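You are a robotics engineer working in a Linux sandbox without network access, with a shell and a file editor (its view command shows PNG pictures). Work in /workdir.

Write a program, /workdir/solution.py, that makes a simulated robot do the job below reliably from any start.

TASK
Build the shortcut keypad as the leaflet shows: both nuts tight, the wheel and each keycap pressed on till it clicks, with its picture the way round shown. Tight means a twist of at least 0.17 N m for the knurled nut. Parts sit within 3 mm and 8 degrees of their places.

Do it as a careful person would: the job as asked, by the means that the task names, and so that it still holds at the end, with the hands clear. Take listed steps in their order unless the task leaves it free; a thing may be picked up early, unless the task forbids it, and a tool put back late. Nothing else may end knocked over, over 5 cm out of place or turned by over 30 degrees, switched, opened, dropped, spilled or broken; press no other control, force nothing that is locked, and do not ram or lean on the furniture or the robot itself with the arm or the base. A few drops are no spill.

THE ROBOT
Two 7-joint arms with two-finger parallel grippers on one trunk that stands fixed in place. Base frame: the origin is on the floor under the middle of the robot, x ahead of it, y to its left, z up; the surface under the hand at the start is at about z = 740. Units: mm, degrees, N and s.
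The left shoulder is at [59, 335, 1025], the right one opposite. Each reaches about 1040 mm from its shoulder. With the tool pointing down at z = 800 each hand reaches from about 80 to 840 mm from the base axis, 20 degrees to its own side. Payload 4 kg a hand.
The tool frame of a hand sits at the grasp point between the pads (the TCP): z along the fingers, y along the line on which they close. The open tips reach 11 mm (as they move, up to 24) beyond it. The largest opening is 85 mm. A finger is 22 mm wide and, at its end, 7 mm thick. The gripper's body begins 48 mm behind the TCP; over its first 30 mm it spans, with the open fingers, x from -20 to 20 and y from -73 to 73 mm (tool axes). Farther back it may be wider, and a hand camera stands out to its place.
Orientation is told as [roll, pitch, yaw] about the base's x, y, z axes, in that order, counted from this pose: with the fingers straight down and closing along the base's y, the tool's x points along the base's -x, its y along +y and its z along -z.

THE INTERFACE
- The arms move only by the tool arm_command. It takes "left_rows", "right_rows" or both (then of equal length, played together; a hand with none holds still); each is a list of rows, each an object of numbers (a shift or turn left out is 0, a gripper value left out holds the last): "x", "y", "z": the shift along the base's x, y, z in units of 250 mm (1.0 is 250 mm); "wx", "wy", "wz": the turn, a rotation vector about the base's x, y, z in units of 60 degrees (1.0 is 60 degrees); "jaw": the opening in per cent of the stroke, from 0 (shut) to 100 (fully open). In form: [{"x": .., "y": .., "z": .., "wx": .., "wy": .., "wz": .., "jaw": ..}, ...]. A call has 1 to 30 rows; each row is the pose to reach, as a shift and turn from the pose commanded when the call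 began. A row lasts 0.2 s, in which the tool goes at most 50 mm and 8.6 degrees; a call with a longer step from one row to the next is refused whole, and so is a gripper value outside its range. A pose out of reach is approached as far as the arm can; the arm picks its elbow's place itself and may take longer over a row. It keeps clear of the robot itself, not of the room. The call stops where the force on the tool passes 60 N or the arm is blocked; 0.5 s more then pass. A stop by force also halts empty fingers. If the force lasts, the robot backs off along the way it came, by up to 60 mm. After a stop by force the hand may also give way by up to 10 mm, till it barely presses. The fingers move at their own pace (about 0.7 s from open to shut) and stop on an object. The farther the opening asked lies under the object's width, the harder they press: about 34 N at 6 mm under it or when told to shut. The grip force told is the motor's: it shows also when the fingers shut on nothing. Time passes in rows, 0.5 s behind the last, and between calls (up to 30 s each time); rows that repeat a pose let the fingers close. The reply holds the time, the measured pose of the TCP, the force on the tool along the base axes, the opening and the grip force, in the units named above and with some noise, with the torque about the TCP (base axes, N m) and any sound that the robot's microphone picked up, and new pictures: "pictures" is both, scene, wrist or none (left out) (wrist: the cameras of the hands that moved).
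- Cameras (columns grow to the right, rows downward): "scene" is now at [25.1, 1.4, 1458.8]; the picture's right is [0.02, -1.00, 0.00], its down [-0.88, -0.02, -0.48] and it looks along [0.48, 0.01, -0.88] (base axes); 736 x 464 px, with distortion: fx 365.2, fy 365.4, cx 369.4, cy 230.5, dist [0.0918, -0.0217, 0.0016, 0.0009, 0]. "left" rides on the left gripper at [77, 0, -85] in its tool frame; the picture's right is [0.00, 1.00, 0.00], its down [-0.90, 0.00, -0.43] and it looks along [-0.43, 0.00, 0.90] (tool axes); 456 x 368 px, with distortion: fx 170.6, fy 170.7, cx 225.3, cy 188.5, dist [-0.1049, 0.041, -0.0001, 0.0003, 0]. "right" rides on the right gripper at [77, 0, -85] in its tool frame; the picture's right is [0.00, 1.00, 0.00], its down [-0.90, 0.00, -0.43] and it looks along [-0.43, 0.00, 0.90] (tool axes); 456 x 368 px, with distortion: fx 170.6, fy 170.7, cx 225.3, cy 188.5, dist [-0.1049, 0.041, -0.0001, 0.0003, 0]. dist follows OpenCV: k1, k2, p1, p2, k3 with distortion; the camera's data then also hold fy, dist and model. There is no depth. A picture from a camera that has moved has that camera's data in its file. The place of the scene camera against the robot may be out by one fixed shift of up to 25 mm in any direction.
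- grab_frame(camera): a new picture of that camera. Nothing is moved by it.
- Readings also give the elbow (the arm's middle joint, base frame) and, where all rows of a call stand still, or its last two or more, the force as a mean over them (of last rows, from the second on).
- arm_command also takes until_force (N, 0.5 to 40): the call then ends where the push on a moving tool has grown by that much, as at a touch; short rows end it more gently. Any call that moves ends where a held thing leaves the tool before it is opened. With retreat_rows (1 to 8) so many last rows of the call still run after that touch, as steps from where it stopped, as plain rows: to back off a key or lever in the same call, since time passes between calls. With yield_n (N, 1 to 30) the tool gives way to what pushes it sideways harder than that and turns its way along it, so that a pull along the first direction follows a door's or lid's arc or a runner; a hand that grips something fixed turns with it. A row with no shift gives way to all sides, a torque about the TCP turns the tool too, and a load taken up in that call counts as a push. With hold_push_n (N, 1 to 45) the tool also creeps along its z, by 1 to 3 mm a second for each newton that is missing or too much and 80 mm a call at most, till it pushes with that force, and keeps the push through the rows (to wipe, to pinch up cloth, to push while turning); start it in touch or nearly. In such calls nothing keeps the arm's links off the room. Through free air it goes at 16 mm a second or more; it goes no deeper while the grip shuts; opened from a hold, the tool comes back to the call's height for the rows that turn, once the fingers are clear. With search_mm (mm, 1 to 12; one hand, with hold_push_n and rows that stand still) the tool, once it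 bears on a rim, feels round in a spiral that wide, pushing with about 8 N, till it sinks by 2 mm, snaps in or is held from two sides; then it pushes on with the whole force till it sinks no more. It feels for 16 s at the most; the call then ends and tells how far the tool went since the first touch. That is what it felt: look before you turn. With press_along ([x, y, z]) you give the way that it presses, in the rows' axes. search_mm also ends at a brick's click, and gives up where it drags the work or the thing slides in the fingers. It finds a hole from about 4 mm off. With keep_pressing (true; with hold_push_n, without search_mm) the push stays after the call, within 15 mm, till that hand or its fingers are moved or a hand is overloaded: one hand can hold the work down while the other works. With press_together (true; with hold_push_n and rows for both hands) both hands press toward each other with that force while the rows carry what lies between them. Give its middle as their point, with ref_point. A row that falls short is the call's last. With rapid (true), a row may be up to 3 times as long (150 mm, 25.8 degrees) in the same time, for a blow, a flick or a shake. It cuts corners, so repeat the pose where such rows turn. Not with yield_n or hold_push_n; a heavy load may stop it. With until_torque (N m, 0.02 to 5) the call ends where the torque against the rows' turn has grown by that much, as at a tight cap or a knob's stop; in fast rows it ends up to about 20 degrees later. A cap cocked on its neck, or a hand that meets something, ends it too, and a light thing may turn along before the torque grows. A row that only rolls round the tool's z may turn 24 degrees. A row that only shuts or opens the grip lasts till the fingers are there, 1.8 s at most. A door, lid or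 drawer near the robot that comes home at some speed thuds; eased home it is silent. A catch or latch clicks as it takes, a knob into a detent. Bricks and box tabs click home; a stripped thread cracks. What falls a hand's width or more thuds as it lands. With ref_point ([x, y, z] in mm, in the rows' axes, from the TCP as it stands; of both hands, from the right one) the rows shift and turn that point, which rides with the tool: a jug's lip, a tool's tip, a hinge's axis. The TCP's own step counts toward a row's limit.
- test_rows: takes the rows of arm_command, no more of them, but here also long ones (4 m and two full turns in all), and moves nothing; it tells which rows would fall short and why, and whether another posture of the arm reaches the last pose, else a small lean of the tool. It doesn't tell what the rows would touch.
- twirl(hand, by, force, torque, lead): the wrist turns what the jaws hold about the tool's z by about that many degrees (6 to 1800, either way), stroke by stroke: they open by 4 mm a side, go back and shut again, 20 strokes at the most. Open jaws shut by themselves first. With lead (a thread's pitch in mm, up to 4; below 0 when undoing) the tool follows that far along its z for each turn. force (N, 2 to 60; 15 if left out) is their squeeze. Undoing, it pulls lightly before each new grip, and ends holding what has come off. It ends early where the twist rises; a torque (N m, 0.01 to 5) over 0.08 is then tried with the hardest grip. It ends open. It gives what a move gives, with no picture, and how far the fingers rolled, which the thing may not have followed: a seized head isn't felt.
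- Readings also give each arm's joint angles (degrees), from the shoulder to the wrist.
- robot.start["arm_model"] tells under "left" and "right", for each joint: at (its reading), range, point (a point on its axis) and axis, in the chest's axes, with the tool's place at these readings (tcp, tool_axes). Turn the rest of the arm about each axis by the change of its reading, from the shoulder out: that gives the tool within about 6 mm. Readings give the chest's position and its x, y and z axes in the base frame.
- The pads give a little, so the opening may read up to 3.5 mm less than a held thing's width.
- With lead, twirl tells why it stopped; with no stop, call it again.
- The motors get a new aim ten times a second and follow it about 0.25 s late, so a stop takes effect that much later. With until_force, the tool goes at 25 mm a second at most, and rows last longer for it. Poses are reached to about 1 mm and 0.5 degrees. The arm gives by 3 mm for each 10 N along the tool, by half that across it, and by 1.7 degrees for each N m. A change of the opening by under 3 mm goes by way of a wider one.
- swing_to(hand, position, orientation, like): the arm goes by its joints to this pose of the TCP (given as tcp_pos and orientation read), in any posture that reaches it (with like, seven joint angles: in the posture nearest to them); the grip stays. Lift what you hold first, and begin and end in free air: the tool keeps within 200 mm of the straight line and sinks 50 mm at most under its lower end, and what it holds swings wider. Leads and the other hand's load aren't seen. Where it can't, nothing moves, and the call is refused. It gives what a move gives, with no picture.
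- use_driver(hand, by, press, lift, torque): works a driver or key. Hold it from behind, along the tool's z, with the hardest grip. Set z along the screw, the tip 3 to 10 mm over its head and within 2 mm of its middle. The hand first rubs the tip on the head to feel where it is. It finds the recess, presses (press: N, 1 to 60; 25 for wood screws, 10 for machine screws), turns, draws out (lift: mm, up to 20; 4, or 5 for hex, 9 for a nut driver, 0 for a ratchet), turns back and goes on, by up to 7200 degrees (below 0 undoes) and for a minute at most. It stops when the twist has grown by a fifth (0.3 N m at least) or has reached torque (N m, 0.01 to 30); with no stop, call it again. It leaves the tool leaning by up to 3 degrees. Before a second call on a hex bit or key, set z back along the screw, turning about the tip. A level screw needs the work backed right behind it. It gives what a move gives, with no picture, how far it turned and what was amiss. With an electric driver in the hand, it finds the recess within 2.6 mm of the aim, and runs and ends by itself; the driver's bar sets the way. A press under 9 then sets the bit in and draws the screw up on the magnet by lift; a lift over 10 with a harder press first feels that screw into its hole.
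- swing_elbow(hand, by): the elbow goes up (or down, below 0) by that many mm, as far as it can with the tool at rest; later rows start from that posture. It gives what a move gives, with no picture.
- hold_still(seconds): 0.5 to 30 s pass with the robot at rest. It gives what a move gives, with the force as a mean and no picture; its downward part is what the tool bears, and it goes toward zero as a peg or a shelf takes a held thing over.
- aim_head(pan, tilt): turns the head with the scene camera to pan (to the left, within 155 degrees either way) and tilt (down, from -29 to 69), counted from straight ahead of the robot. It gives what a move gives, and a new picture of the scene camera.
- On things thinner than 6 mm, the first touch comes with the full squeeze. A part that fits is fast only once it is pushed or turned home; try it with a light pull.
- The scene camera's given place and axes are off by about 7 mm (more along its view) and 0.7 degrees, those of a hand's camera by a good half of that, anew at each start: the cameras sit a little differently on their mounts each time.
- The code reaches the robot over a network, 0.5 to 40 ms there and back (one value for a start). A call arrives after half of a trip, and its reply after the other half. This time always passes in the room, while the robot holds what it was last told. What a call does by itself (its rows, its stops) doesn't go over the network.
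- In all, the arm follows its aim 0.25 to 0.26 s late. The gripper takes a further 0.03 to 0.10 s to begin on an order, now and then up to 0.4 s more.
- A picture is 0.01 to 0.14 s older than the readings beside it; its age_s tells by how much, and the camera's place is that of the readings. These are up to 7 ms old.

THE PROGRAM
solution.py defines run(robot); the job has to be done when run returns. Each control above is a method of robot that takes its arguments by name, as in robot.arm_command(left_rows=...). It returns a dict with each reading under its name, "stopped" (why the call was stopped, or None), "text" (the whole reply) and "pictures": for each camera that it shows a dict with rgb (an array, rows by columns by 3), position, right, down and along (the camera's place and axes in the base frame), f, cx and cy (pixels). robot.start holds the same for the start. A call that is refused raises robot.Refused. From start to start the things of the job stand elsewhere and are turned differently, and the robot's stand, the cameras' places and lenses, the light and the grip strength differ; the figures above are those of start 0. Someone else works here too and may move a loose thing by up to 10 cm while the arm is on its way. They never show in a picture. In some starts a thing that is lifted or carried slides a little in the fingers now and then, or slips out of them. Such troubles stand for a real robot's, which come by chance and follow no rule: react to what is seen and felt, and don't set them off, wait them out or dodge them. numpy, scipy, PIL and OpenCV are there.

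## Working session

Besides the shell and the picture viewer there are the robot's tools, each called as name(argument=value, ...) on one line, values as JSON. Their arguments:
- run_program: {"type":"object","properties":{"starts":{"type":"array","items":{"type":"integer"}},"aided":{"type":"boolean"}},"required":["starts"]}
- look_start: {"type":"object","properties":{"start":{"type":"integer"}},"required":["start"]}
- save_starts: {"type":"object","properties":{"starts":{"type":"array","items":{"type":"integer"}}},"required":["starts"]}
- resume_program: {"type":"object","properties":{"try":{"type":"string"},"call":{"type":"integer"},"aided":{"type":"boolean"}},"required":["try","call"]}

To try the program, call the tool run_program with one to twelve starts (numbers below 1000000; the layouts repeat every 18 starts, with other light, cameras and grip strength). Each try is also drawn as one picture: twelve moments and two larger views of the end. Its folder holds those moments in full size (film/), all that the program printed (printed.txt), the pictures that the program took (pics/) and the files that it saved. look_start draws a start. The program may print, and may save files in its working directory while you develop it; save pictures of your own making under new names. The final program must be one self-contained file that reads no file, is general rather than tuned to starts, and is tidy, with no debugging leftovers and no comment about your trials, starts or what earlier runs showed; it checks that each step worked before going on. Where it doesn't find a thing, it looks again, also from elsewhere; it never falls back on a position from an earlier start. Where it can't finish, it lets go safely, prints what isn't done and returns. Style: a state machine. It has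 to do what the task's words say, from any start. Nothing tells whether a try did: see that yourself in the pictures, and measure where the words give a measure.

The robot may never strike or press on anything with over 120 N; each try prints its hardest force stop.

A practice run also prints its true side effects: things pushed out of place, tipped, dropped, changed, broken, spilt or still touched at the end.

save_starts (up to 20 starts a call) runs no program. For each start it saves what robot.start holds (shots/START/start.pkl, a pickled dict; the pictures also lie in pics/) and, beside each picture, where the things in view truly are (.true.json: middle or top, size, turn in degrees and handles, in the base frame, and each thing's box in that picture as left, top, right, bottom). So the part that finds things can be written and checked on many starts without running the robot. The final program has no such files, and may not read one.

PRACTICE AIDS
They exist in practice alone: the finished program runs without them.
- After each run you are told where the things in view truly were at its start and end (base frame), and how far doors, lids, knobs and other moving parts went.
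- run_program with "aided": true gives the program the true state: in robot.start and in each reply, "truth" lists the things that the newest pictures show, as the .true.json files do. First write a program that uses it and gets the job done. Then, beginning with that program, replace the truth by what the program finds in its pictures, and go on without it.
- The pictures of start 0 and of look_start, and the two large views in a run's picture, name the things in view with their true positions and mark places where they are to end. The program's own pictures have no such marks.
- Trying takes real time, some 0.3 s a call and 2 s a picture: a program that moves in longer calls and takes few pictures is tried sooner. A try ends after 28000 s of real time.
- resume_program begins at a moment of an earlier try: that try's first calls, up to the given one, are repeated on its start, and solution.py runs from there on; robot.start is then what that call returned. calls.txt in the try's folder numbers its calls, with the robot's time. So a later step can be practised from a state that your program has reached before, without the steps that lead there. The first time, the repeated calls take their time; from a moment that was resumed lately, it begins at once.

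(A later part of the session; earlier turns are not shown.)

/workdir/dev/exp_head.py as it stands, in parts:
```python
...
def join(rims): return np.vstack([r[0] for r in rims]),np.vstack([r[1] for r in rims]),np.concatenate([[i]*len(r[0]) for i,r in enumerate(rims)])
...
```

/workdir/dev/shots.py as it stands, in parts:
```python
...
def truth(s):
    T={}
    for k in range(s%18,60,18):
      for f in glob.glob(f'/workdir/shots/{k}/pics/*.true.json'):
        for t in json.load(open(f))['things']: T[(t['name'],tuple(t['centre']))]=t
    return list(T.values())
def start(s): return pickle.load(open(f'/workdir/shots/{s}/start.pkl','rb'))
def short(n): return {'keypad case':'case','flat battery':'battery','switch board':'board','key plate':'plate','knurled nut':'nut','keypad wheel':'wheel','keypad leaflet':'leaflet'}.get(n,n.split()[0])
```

```bash
cd /workdir; for f in t2 t3 t4 shots mont; do echo "=== $f"; cat dev/$f.py; done; echo; echo ==== solution tail; tail -n 120 solution.py
```

```text
=== t2
from edge import *
from mont import mont
import glob,warnings; warnings.simplefilter('ignore')
np.set_printoptions(precision=2,suppress=True,linewidth=200)
d='../runs/005_start0/';d0='../runs/004_start0/'
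for f in sorted(glob.glob(d+'board[0-5].pkl')+glob.glob(d+'case[0167].pkl')+glob.glob(d+'case1?.pkl')):
    pass
def plate(p):
    r=[rect(0,0,190.3,58.3,8,90,28),rect(0,0,190,58,0,90,28),rect(49,0,12.8,12.8,8,6,6)]+[circ(s*83,0,6.4,8,12) for s in(-1,1)]
    r+=[rect(-50+i*23,s*17,14.7,14.7,8,7,7) for i in range(4) for s in(-1,1)]
    return join(r),[box(0,0,190,58,0,8)]
def board(p):
    r=[rect(0,0,190,58,p['bt'],90,28),rect(0,0,190,58,0,90,28)]+[circ(s*83,0,p['bhd'],p['bt'],12) for s in(-1,1)]
    K=[(-50+i*23,s*17) for i in range(4) for s in(-1,1)]
    r+=[rect(*k,p['sw'],p['sw'],p['bt'],6,6) for k in K]+[rect(*k,p['sw'],p['sw'],p['sh'],6,6) for k in K]+[rect(*k,p['ow'],p['ow'],p['oh'],3,3) for k in K]
    r+=[circ(49,0,p['shd'],p['shh'],12),rect(49,0,p['enw'],p['enw'],p['enh'],5,5)]
    b=[box(*k,p['sw'],p['sw'],1,p['sh']) for k in K]+[box(*k,5,5,1,17) for k in K]+[box(*k,10,10,1,p['oh']-.3) for k in K]+[box(0,0,190,58,0,p['bt']),box(49,0,6,6,1,p['shh'])]
    return join(r),b
def case(p):
    h=p['ch'];f=p['cf']
    r=[rect(0,0,p['cL'],p['cW'],h,90,28),rect(0,0,p['cL'],p['cW'],0,90,28),rect(0,0,p['iL'],p['iW'],h,60,25),rect(0,0,p['iL'],p['iW'],f,60,25),rect(p['fx'],0,p['fL'],p['fW'],p['fh'],25,12),rect(p['fx'],0,p['gL'],p['gW'],p['fh'],25,12)]+[circ(s*83,0,p['sd'],p['st'],12) for s in(-1,1)]
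    b=[box(0,0,p['cL'],p['cW'],0,f)]
    for s in(-1,1): b+=[box(0,s*(p['cW']+p['iW'])/4,p['cL'],(p['cW']-p['iW'])/2,0,h),box(s*(p['cL']+p['iL'])/4,0,(p['cL']-p['iL'])/2,p['cW'],0,h),box(s*83,0,8,8,0,p['st'])]
    return join(r),b
def nut(p): return join([circ(0,0,p['nd'],p['nh'],40),circ(0,0,p['ni'],p['nh'],16)]),[box(0,0,1,1,0,1)]
def wheel(p): return join([circ(0,0,p['wd'],p['wh'],40)]),[box(0,0,1,1,0,1)]
def bat(p): return join([rect(0,0,p['aL'],p['aW'],p['ah'],25,11),rect(0,0,p['aL'],p['aW'],0,25,11)]),[box(0,0,p['aL'],p['aW'],0,p['ah'])]
par=pickle.load(open('par.pkl','rb')); par['leftK']*=0
par.update(right=np.array([0,0,-1,0,0,0.]),platez=0,case=np.array([500,-83,-4.]),ch=19.5,cf=6,cL=190,cW=58,iL=132,iW=52,fL=57,fW=29,gL=52,gW=24,fh=8,fx=0,sd=5,st=42,sw=14,sh=8,ow=7.5,oh=12,shd=6,shh=22,enw=11,enh=8,
 nd=23,nh=16,ni=6,wd=21,wh=17,aL=50,aW=22,ah=12,nut=np.array([474,60,0.]),wheel=np.array([369,81,0.]),bat=np.array([496,166,110.]))
models=dict(plate=plate,board=board,case=case,rplate=plate,rboard=board,nut=nut,wheel=wheel,bat=bat)
Ls=[load(f) for f in glob.glob(d+'board*.pkl')+glob.glob(d+'plate*.pkl')+glob.glob(d0+'plate*.pkl')+glob.glob(d0+'b[ao]*.pkl')]
Rs=[load(f) for f in glob.glob(d+'case*.pkl')+glob.glob(d0+'bl*.pkl')+glob.glob(d0+'case*.pkl')+glob.glob(d0+'leaf[59].pkl')+glob.glob(d0+'[wn]*.pkl')]
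def items(V,h,o,n):
    out=[]
    for v in V:
        v.pose=v.told@tw(par[h])
        if np.linalg.norm(v.pose[:2,3]-par[o][:2])<170 and len(measure(v,T([*par[o][:2],740],rz(par[o][2])),models[o](par),2)[0])>=n: out.append((v,h,o))
    return out
bundle(items(Ls,'left','plate',200),models,par,['left','plate','platez'],[2,1.5,1.5])
par['boardz']=par['platez']
ib=items(Ls,'left','board',200)
pose=bundle(ib,models,par,'board bt bhd sw sh ow oh shd shh enw enh'.split(),[2,2,1.5,1.5])
ims=[draw(ib[k][0],pose('board'),board(par),3) for k in (0,3)]
par['batz']=par['platez']; ib=items(Ls,'left','bat',50);bundle(ib,models,par,'bat aL aW ah'.split(),[3,2,1.5,1.5])
par['rplate']=par['plate'].copy(); par['rboard']=par['board'].copy()
it=items(Rs,'right','rplate',150)+items(Rs,'right','rboard',150)
bundle(it,models,par,['right','rplate','rboard'],[6,4,3,2,1.5,1.5])
ic=items(Rs,'right','case',150)
bundle(ic,models,par,['case','ch'],[4,3,2])
pose=bundle(ic,models,par,'case ch cf cL cW iL iW fL fW gL gW fh fx sd st'.split(),[2,1.5,1.5,1.5])
ims+=[draw(ic[k][0],pose('case'),case(par),3) for k in (0,3)]
bundle(items(Rs,'right','nut',56),models,par,'nut nd nh ni'.split(),[2,1.5,1.5,1.5])
bundle(items(Rs,'right','wheel',40),models,par,'wheel wd wh'.split(),[2,1.5,1.5,1.5])
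pickle.dump(par,open('par2.pkl','wb'))
mont(ims,2,'../tmp/a.png')
# keycap tops
import json
tr={t['name'].split()[0]:t for t in json.load(open('../shots/0/pics/000_scene.true.json'))['things'] if 'keycap' in t['name']}
Rs=[load(f) for f in glob.glob(d+'case*.pkl')+glob.glob(d0+'*.pkl') if not any(k in f for k in('plate','board','batt'))]
for v in Rs: v.pose=v.told@tw(par['right'])
for v in Ls: v.pose=v.told@tw(par['left'])
ims=[]
for n,t in tr.items():
    M=T([*t['centre'][:2],740],rz(t['yaw']))
    def area(v):
        uv=v.proj(ap(M,np.array([[-9,-9,12],[9,-9,12],[9,9,12],[-9,9,12.]])))
        return cv2.contourArea(uv.astype(np.float32))*((uv>0).all()and(uv<[455,260]).all())
    for v in sorted(Rs+Ls,key=area)[::-1][:3]: ims.append(grid(v.ortho(M,12,14,14,.1),14,14,.1,5))
mont(ims,6,'../tmp/b.png')
=== t3
from icon import *
import glob,json
from mont import mont
d='../runs/005_start0/';d0='../runs/004_start0/'
par=pickle.load(open('par2.pkl','rb'))
tr={t['name'].split()[0]:t for t in json.load(open('../shots/0/pics/000_scene.true.json'))['things'] if 'keycap' in t['name']}
Ls=[load(f) for f in glob.glob(d+'board*.pkl')+glob.glob(d+'plate*.pkl')+glob.glob(d0+'plate*.pkl')+glob.glob(d0+'b[ao]*.pkl')]
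Rs=[load(f) for f in glob.glob(d+'case*.pkl')+glob.glob(d0+'*.pkl') if not any(k in f for k in('plate','board','batt','case3','case4','case5'))]
for v in Rs: v.pose=v.told@tw(par['right'])
for v in Ls: v.pose=v.told@tw(par['left'])
ims=[]
for n,t in tr.items():
    M=T([*t['centre'][:2],740],rz(t['yaw']))
    def area(v):
        uv=v.proj(ap(M,np.array([[-9,-9,12],[9,-9,12],[9,9,12],[-9,9,12.]])))
        return cv2.contourArea(uv.astype(np.float32))*((uv>0).all()and(uv<[455,235]).all())
    V=[v for v in sorted(Rs+Ls,key=area)[::-1][:10] if area(v)>200]
    k=len(IC[n][1])
    def f(x,free):
        p=x[5:] if free else IC[n][1]
        return np.concatenate([resid(v,M@T([x[0],x[1],0],rz(x[2])),tmpl(n,p,x[4]*18/area(v)**.5),x[3]) for v in V]+[(x[5:]-IC[n][1])*1])
    x=least_squares(f,np.r_[0,0,0,12,1,IC[n][1]],args=(0,),max_nfev=15).x
    r=least_squares(f,x,args=(1,),max_nfev=15); x=r.x
    N=M@T([x[0],x[1],0],rz(x[2]))
    print(n,len(V),np.round(N[:2,3],2),round(t['yaw']+x[2],2),np.round(x,2).tolist(),r.fun.std().round(3))
    o=[v.ortho(N,x[3],12,12,.06) for v in V]
    gm=np.mean([np.hypot(*np.gradient(cv2.GaussianBlur(np.log(a.clip(0).mean(2)+10),(0,0),2))) for a in o],0)
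    for im in (np.mean(o,0),np.dstack([gm/gm.max()*400]*3)):
        im=grid(im,12,12,.06,5); cv2.rectangle(im,(75,75),(325,325),(255,255,0)); ims.append(im)
mont(ims,4,'../tmp/b.png')
from edge import *
def nut(p): return join([circ(0,0,22.8,16,40),circ(0,0,6.1,16,16)]),[box(0,0,1,1,0,1)]
par['nut']=np.array([508,-169,0.])
bundle([(v,'right','nut') for v in Rs if np.linalg.norm(v.pose[:2,3]-[508,-169])<130],dict(nut=nut),par,['nut'],[2,1.5,1.5])
=== t4
from geo import *
from shots import *
from mont import mont
np.set_printoptions(precision=2,suppress=True,linewidth=200)
ims=[];F={}
oth={}
for s in range(28):
    st=start(s); v=View(st['pictures']['scene']); tr=truth(s)
    lf=[t for t in tr if 'leaflet' in t['name'] and 'keypad' in t['name']]
    for t in tr:
        n=short(t['name'])
        if 'keycap' not in t['name'] and n not in 'case battery board plate nut wheel leaflet': oth[t['name']]=(s,t['centre'],t['size'],t['foot_top_z']); continue
        if n=='leaflet': continue
        o=v.ortho(T(t['centre']),0,50,50,2).clip(0); bg=np.median(o.reshape(-1,3),0)
        if n in 'case board plate': continue
        L=np.log(o+8)-np.log(bg+8); d=cv2.GaussianBlur(np.linalg.norm(L,axis=2),(0,0),3); d=d[15:36,15:36]; i,j=np.unravel_index(d.argmax(),d.shape)
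        m=cv2.GaussianBlur(L,(0,0),2.5)[i+15,j+15]; F.setdefault(n,[]).append([m.mean(),m[0]-m[1],(m[0]+m[1])/2-m[2],d.max()])
    if lf and s<18:
        t=lf[0]; M=T([*t['centre'][:2],740],rz(t['yaw']))@T([0,-96,0],Rot.from_euler('x',63,degrees=True).as_matrix())@T([0,148,0])
        ims.append(v.ortho(M,0,230,165,1.2).clip(0,255).astype(np.uint8)[:,:,::-1])
        Mi=np.linalg.inv(T([*t['centre'][:2],740],rz(t['yaw']))@T([0,-96,0]))
        near=sorted([(round(-ap(Mi,np.array(q['centre']))[1]),round(ap(Mi,np.array(q['centre']))[0]),short(q['name'])) for q in tr if q is not t and short(q['name']) not in('lid','pastels','putty')])[:2]
    else: near=None
    if s<18:
        P=[q for q in tr if short(q['name']) not in('lid','pastels','putty','leaflet','biscuit')]
        c=np.array([q['centre'][:2] for q in P]); dl=np.linalg.norm(c-[59,335],axis=1); dr=np.linalg.norm(c-[59,-335],axis=1)
        print(s,c.min(0),c.max(0),'min/max reach',np.minimum(dl,dr).min().round(),np.minimum(dl,dr).max().round(),near)
print(oth)
for n,f in F.items(): print(n,np.mean(f,0),np.std(f,0),np.min(f,0)[3].round(2))
mont(ims,5,'../tmp/a.png')
=== shots
import pickle,json,glob
def truth(s):
    T={}
    for k in range(s%18,60,18):
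      for f in glob.glob(f'/workdir/shots/{k}/pics/*.true.json'):
        for t in json.load(open(f))['things']: T[(t['name'],tuple(t['centre']))]=t
    return list(T.values())
def start(s): return pickle.load(open(f'/workdir/shots/{s}/start.pkl','rb'))
def short(n): return {'keypad case':'case','flat battery':'battery','switch board':'board','key plate':'plate','knurled nut':'nut','keypad wheel':'wheel','keypad leaflet':'leaflet'}.get(n,n.split()[0])
=== mont
import sys,pickle,cv2,numpy as np
def mont(ims,cols,out,scale=1):
    ims=[cv2.resize(i,None,fx=scale,fy=scale,interpolation=cv2.INTER_CUBIC if scale>1 else cv2.INTER_AREA) for i in ims]
    h=max(i.shape[0] for i in ims); w=max(i.shape[1] for i in ims)
    ims=[cv2.copyMakeBorder(i,0,h-i.shape[0],0,w-i.shape[1],cv2.BORDER_CONSTANT) for i in ims]
    while len(ims)%cols: ims.append(np.zeros_like(ims[0]))
    cv2.imwrite(out,np.vstack([np.hstack(ims[i:i+cols]) for i in range(0,len(ims),cols)]))
if __name__=='__main__':
    out,cols,scale=sys.argv[1],int(sys.argv[2]),float(sys.argv[3])
    mont([pickle.load(open(f,'rb'))['pic']['rgb'][:,:,::-1] if f.endswith('pkl') else cv2.imread(f) for f in sys.argv[4:]],cols,out,scale)

==== solution tail
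    return v
def grid(im,hx,hy,res,step=10):
    im=np.clip(im[:,:,::-1],0,255).astype(np.uint8).copy()
    for x in range(-int(hx//step)*step,int(hx)+1,step):
        u=int(round((x+hx)/res)); cv2.line(im,(u,0),(u,8),(0,255,255)); cv2.putText(im,str(x),(u-10,20),0,.35,(0,255,255))
        for y in range(-int(hy//step)*step,int(hy)+1,step):
            v=int(round((hy-y)/res)); cv2.circle(im,(u,v),1,(0,0,255),-1)
    return im
from scipy.optimize import least_squares
from scipy.spatial import cKDTree
def rect(cx,cy,lx,ly,z,nx,ny):
    a=(np.arange(nx)+.5)/nx-.5; b=(np.arange(ny)+.5)/ny-.5
    P=[];D=[]
    for s in (-1,1):
        P+= [[cx+t*(lx-2),cy+s*ly/2,z] for t in a]+[[cx+s*lx/2,cy+t*(ly-2),z] for t in b]
        D+= [[1,0,0]]*nx+[[0,1,0]]*ny
    return np.array(P,float),np.array(D,float)
def circ(cx,cy,d,z,n):
    a=np.arange(n)*2*np.pi/n
    return np.c_[cx+d/2*np.cos(a),cy+d/2*np.sin(a),a*0+z],np.c_[-np.sin(a),np.cos(a),a*0]
def join(rims): return np.vstack([r[0] for r in rims]),np.vstack([r[1] for r in rims]),np.concatenate([[i]*len(r[0]) for i,r in enumerate(rims)])
def box(cx,cy,lx,ly,z0,z1): return [[cx-lx/2,cy-ly/2,z0],[cx+lx/2,cy+ly/2,z1]]
def hidden(P,eye,boxes):
    B=np.array(boxes,float); d=eye-P; d[np.abs(d)<1e-9]=1e-9
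    a=(B[None,:,0]+.02-P[:,None])/d[:,None]; b=(B[None,:,1]-.02-P[:,None])/d[:,None]
    lo=np.minimum(a,b).max(-1); hi=np.maximum(a,b).min(-1)
    return ((hi>np.maximum(lo,0))&(lo<1)).any(1)
MOUNT=T([77,0,-85],Rot.from_euler('xyz',[-25.45,0,90],degrees=True).as_matrix())
FING=[box(0,s*50,30,22,-40,15) for s in(-1,1)]+[box(0,s*55,46,50,-70,-20) for s in(-1,1)]+[box(0,0,50,150,-80,-45)]
def measure(v,M,model,reach):
    (P,D,ids),boxes=model
    W=ap(M,P); uv=v.proj(W); t=v.proj(ap(M,P+.1*D))-uv; t/=np.linalg.norm(t,axis=1)[:,None]+1e-12; n=np.c_[-t[:,1],t[:,0]]
    eye=v.pose[:3,3]; h,w=v.rgb.shape[:2]
    tool=np.linalg.inv(v.told@np.linalg.inv(MOUNT))
    ok=(uv>6).all(1)&(uv[:,0]<w-7)&(uv[:,1]<h-7)&~hidden(P,ap(np.linalg.inv(M),eye),boxes)&~hidden(ap(tool,W),ap(tool,eye),FING)
    i=np.flatnonzero(ok)
    if len(i)==0: return i,uv[i],n[i],np.zeros(0)
    uv,t,n=uv[i],t[i],n[i]
    pr=cKDTree(uv).query_pairs(3.0,output_type='ndarray'); amb=np.zeros(len(i),bool)
    pr=pr[(ids[i][pr[:,0]]!=ids[i][pr[:,1]])&(np.abs((t[pr[:,0]]*t[pr[:,1]]).sum(1))>.8)]; amb[pr.ravel()]=True
    s=np.arange(-reach-1,reach+1.01,.25)
    prof=0
    for o in(-.8,0,.8):
        q=(uv[:,None]+s[None,:,None]*n[:,None]+o*t[:,None]).astype(np.float32)
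        prof=prof+cv2.remap(v.rgb,q[...,0],q[...,1],cv2.INTER_CUBIC)/3
    from scipy.ndimage import gaussian_filter1d as gf
    g=np.linalg.norm(gf(prof,2.4,axis=1,order=1,mode='nearest'),axis=2)*4
    pk=(g[:,1:-1]>=g[:,:-2])&(g[:,1:-1]>g[:,2:])&(np.abs(s[1:-1])<=reach)
    sc=pk*g[:,1:-1]*np.exp(-.5*(s[1:-1]/reach)**2); k=sc.argmax(1)+1; r=np.arange(len(i))
    a,b,c=g[r,k-1],g[r,k],g[r,k+1]; off=s[k]+.25*np.clip(.5*(a-c)/np.minimum(a-2*b+c,-1e-6),-1,1)
    wt=(sc.max(1)>0)*b/(b+6)*np.where(amb,.3,1)
    return i,uv+off[:,None]*n,n,wt
def bundle(items,models,par,free,reaches,verbose=True):
    # items: (view,hand,obj)
    keys=list(free)
    def setp(x):
        k=0
        for n in keys:
            m=np.size(par[n]); par[n]=x[k:k+m].copy() if np.ndim(par[n]) else x[k]; k+=m
        for v,h,o in items:
            v.pose=v.told@tw(par[h])
            if not hasattr(v,'p0'): v.p0=dict(v.pic)
            q=par.get(h+'K',np.zeros(4)); v.pic=dict(v.p0,f=v.p0['f']+q[0],fy=v.p0['fy']+q[0],cx=v.p0['cx']+q[1],cy=v.p0['cy']+q[2],dist=v.p0['dist']+np.array([q[3]*.01,0,0,0,0]))
    pose=lambda o:T([par[o][0],par[o][1],740+par.get(o+'z',0)],rz(par[o][2]))
    x=np.concatenate([np.ravel(par[n]) for n in keys]).astype(float); x0=x.copy()
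    for reach in reaches:
        setp(x); ms=[measure(v,pose(o),models[o](par),reach) for v,h,o in items]
        def res(x,sep=False):
            setp(x); P={o:ap(pose(o),models[o](par)[0][0]) for o in set(i[2] for i in items)}
            r=[((v.proj(P[o][m[0]])-m[1])*m[2]).sum(1)*m[3] for (v,h,o),m in zip(items,ms)]
            return r if sep else np.concatenate(r+[(x-x0)*.003])
        x=least_squares(res,x,loss='cauchy',f_scale=max(.2,reach/8),max_nfev=8,diff_step=None).x
    r=res(x,True)
    if verbose:
        print('mad',np.round([np.median(np.abs(a)) for a in r],2),[len(a) for a in r])
        print({n:np.round(par[n],2).tolist() for n in keys})
    return pose
def draw(v,M,model,sc=4):
    i,q,n,w=measure(v,M,model,1.5); uv=v.proj(ap(M,model[0][0][i]))
    im=cv2.resize(v.rgb[:,:,::-1].astype(np.uint8),None,fx=sc,fy=sc,interpolation=cv2.INTER_CUBIC)
    for p in uv: cv2.circle(im,tuple(int(round(a)) for a in (p+.5)*sc-.5),1,(0,0,255),-1)
    lo=np.maximum((uv.min(0)-12)*sc,0).astype(int); hi=((uv.max(0)+12)*sc).astype(int)
    return im[lo[1]:hi[1],lo[0]:hi[0]]
HE=dict(left=np.array([0.4,1.72,-5.4,-0.05,-0.02,-0.25]),right=np.array([-2.63,-0.87,-0.46,0.2,-0.14,-0.52]))
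def plate(p):
    r=[rect(0,0,190.3,58.3,8,90,28),rect(49,0,12.8,12.8,8,6,6)]
    K=[(-50+i*23,s*17) for i in range(4) for s in(-1,1)]
    r+=[rect(*k,14.7,14.7,8,7,7) for k in K]
    return join(r),[box(0,0,190,58,0,8),box(-83,0,24,24,8,30)]+[box(*k,10,10,8,14) for k in K]
def look(A,case,yaw,name):
    mv(A,at(case,0,0,90)+rz(yaw)@[40,0,0],yaw,jaw=60); r=A.shot(name)
    print([(t['name'],t['centre'],t['yaw'],t['tilt'],t['foot_top_z']) for t in r['truth'] if t['centre'][2]>760 and t['centre'][2]<800])
    par=dict(HE,plate=case.copy(),platez=20.6)
    bundle([(load(name+'.pkl'),A.side,'plate')],dict(plate=plate),par,['plate','platez'],[6,4,3,2,1.5])
    return par['plate']
def roll(A,deg,step,tag,dz=0,**kw):
    n=int(np.ceil(abs(deg)/step))
    A.take(A.r.arm_command(**{A.side+'_rows':[dict(wz=deg*i/n/60,z=dz*i/n/250) for i in range(1,n+1)]},**kw)); brief(A,tag)
    y=A.last[A.side+'_orientation'][2]; A.yaw+=deg/2; A.yaw+=(y-A.yaw+180)%360-180; A.sync()
def tr(A,name):
    r=A.shot(name); print([(t['name'][:8],t['centre'],t['yaw'],t['tilt'],t['foot_top_z']) for t in r['truth'] if t['centre'][2]>760 and t['centre'][2]<800 and t['name'] not in('switch board','key plate')])
def tt(A): print('      ',[(t['name'][:8],t['centre'],t['yaw']) for t in A.last['truth'] if t['centre'][2]>760 and t['centre'][2]<800 and t['name'] not in('switch board','key plate')])
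def run(robot):
    L=Arm(robot,'left'); A=Arm(robot,'right'); L.yaw=-4; A.yaw=-30
    case=np.array([498.98, -82.04, -4.46])
    for k in range(3):
        roll(L,240,23,'back')
        fine(L,at(case,-83,0,24+31.5),236)
        still(L,'grip',jaw=20.5)
        roll(L,-230,20,'roll',until_torque=0.1)
        if L.last['stopped']: break
        still(L,jaw=32)
    tr(L,'n0')
    roll(L,200,23,'back'); fine(L,at(case,-83,0,24+31),L.yaw); still(L,'grip',jaw=0)
    for k in range(16):
        mv(L,L.cp,L.yaw-6,'step'); tt(L)
    tr(L,'n1')
    still(L,jaw=32)
    L.take(robot.twirl(hand='left',by=60,force=15,torque=0.22,lead=1.0)); brief(L,'twirl'); tr(L,'n2')
    L.take(robot.twirl(hand='left',by=60,force=15,torque=0.3,lead=1.0)); brief(L,'twirl'); tr(L,'n3')
```

```bash
cd /workdir; python3 dev/mont.py tmp/a.png 3 0.9 $(for i in 0 1 2 3 4 5 6 7 8; do echo shots/$i/pics/000_scene.png; done); python3 dev/mont.py tmp/b.png 3 0.9 $(for i in 9 10 11 12 13 14 15 16 17; do echo shots/$i/pics/000_scene.png; done); cd dev; python3 -c "
from shots import *
for s in range(18):
    print(s,' '.join('%s(%d,%d,%d)'%(short(t['name']),*t['centre'][:2],t['yaw']) for t in sorted(truth(s),key=lambda t:t['name']) if short(t['name']) in 'case battery board plate nut wheel leaflet'))
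print(start(0).keys()); print(start(0)['arm_model'])
"; ls ../runs/009_start0 ../runs/006_start0
```

```text
0 battery(496,166,110) plate(669,203,92) case(500,-83,-4) leaflet(841,-25,-89) wheel(369,81,106) nut(474,60,-157) nut(508,-169,-50) board(566,137,-89)
1 battery(323,148,70) plate(591,214,-98) case(455,17,-170) leaflet(786,86,-93) wheel(630,-86,103) nut(320,-156,-18) nut(394,171,-19) board(394,295,12)
2 battery(286,194,107) plate(538,294,-88) case(448,80,-90) leaflet(717,126,-89) wheel(433,-53,-177) nut(354,3,-178) nut(531,24,-143) board(371,340,-90)
3 battery(436,107,-67) battery(436,108,-67) plate(556,277,-84) case(265,-28,96) leaflet(749,3,-81) wheel(507,-34,-13) nut(494,132,60) nut(443,-57,17) board(355,277,137)
4 battery(338,-31,50) plate(459,164,-84) case(508,-63,153) leaflet(758,-76,-89) wheel(366,-135,85) nut(263,283,54) nut(359,167,55) board(289,129,89)
5 battery(371,92,-134) plate(627,251,68) case(534,-7,95) leaflet(827,31,-87) wheel(541,-164,86) nut(340,163,120) nut(523,142,131) board(429,254,-166)
6 battery(510,116,137) plate(547,276,-87) case(632,-215,-108) wheel(571,116,-167) nut(390,56,148) nut(288,105,179) board(438,311,93)
7 battery(411,235,-30) plate(628,315,-91) case(582,70,-162) wheel(418,19,33) nut(613,178,-135) nut(369,109,65) board(511,258,-79)
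8 battery(411,230,-6) plate(604,214,92) case(429,71,6) leaflet(786,-14,-85) wheel(360,-195,-71) nut(351,410,-113) nut(384,-79,-139) board(507,340,88)
9 battery(271,112,85) plate(562,312,-89) case(486,80,46) leaflet(735,42,-82) wheel(451,-249,29) nut(708,309,5) nut(326,292,-117) board(412,285,-99)
10 battery(350,25,-156) plate(596,134,73) case(467,4,-93) wheel(362,-157,87) nut(464,-154,-160) nut(585,-8,152) board(471,241,91)
11 battery(357,246,28) plate(657,294,-90) case(536,66,-109) wheel(418,-20,-58) nut(672,32,-69) nut(679,102,-22) board(514,310,-96)
12 battery(354,261,159) plate(585,251,-86) case(344,26,-87) leaflet(803,51,-84) wheel(473,-388,-19) nut(361,180,168) nut(447,-65,159) board(440,150,-93)
13 battery(317,64,-68) plate(542,281,-96) case(434,40,109) leaflet(743,81,-88) wheel(652,-181,72) nut(605,29,75) nut(556,62,118) board(415,252,94)
14 battery(443,165,-127) plate(565,243,82) case(473,-37,-18) leaflet(788,-60,-88) wheel(543,-178,-172) nut(650,79,6) nut(384,-152,111) board(368,331,2)
15 battery(331,304,70) plate(550,73,91) case(431,-19,-90) leaflet(724,-94,-98) wheel(350,-10,-76) nut(283,-53,-176) nut(349,-123,61) board(456,205,-85)
16 battery(364,-10,52) plate(567,323,-75) case(446,49,-91) leaflet(742,113,-90) wheel(509,-152,164) nut(262,153,-132) nut(255,207,-27) board(396,277,-112)
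17 battery(437,103,38) plate(657,281,-74) case(490,-117,-4) leaflet(860,-1,-89) wheel(579,86,-29) nut(377,192,150) nut(652,126,27) board(467,262,-75)
dict_keys(['stopped', 'text', 'time_s', 'left_tcp_pos', 'left_orientation', 'left_force', 'left_ft_torque', 'left_grip_width', 'left_grasp_force', 'left_joint angles', 'left_elbow', 'right_tcp_pos', 'right_orientation', 'right_force', 'right_ft_torque', 'right_grip_width', 'right_grasp_force', 'right_joint angles', 'right_elbow', 'chest position', 'chest axes', 'head pan, tilt', 'pictures', 'arm_model'])
{'left': {'at': [-12.31, 30.38, -47.28, 82.34, 22.41, 76.99, 143.92], 'range': [[-175.0, 175.0], [-126.0, 126.0], [-175.0, 175.0], [2.0, 145.0], [-175.0, 175.0], [-117.0, 117.0], [-175.0, 175.0]], 'point': [[60.0, 330.0, -128.4], [58.9, 335.2, 0.0], [161.4, 364.2, 181.5], [262.4, 381.7, 365.4], [423.5, 257.1, 320.8], [506.9, 196.3, 297.0], [506.8, 196.1, 129.6]], 'axis': [[0.0, 0.0, -1.0], [-0.2131, 0.977, 0.0], [0.4941, 0.1078, 0.8627], [0.4746, 0.7979, -0.3715], [0.7878, -0.5734, -0.225], [0.5884, 0.8085, 0.0], [0.0001, -0.0001, -1.0]], 'slides': [False, False, False, False, False, False, False], 'tcp': [506.8, 196.1, -12.5], 'tool_axes': [[-1.0, -0.0006, -0.0001], [-0.0006, 1.0, -0.0001], [0.0001, -0.0001, -1.0]]}, 'right': {'at': [-27.18, 29.89, -62.24, 85.28, 26.58, 80.71, 143.84], 'range': [[-175.0, 175.0], [-126.0, 126.0], [-175.0, 175.0], [2.0, 145.0], [-175.0, 175.0], [-117.0, 117.0], [-175.0, 175.0]], 'point': [[60.0, -330.0, -128.4], [57.5, -334.8, 0.0], [147.9, -388.3, 182.4], [238.2, -431.3, 367.6], [401.4, -305.2, 337.1], [485.7, -243.4, 320.2], [485.9, -243.2, 152.7]], 'axis': [[0.0, 0.0, 1.0], [0.4567, 0.8896, 0.0], [-0.4433, 0.2276, -0.867], [-0.4698, 0.7648, 0.4409], [-0.7973, -0.582, 0.1599], [-0.5897, 0.8076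, -0.0009], [-0.0018, -0.0002, 1.0]], 'slides': [False, False, False, False, False, False, False], 'tcp': [486.2, -243.2, 10.7], 'tool_axes': [[-1.0, 0.0005, -0.0018], [0.0005, 1.0, 0.0002], [0.0018, 0.0002, -1.0]]}}
../runs/006_start0:
battery_done.pkl
battery_grip.pkl
battery_over.pkl
board_done.pkl
board_grip.pkl
board_over.pkl
calls.txt
film
film.png
nut_grip.pkl
nut_over.pkl
nut_tw0.pkl
nut_tw1.pkl
nut_tw2.pkl
nut_tw3.pkl
pics
plate_done.pkl
plate_grip.pkl
plate_over.pkl
printed.txt
solution.py

../runs/009_start0:
a.pkl
b.pkl
black_done.pkl
black_grip.pkl
black_over.pkl
calls.txt
film
film.png
green_done.pkl
green_grip.pkl
green_over.pkl
n0.pkl
n9.pkl
pics
printed.txt
solution.py
wheel_done.pkl
wheel_grip.pkl
wheel_over.pkl
white_done.pkl
white_grip.pkl
white_over.pkl
```

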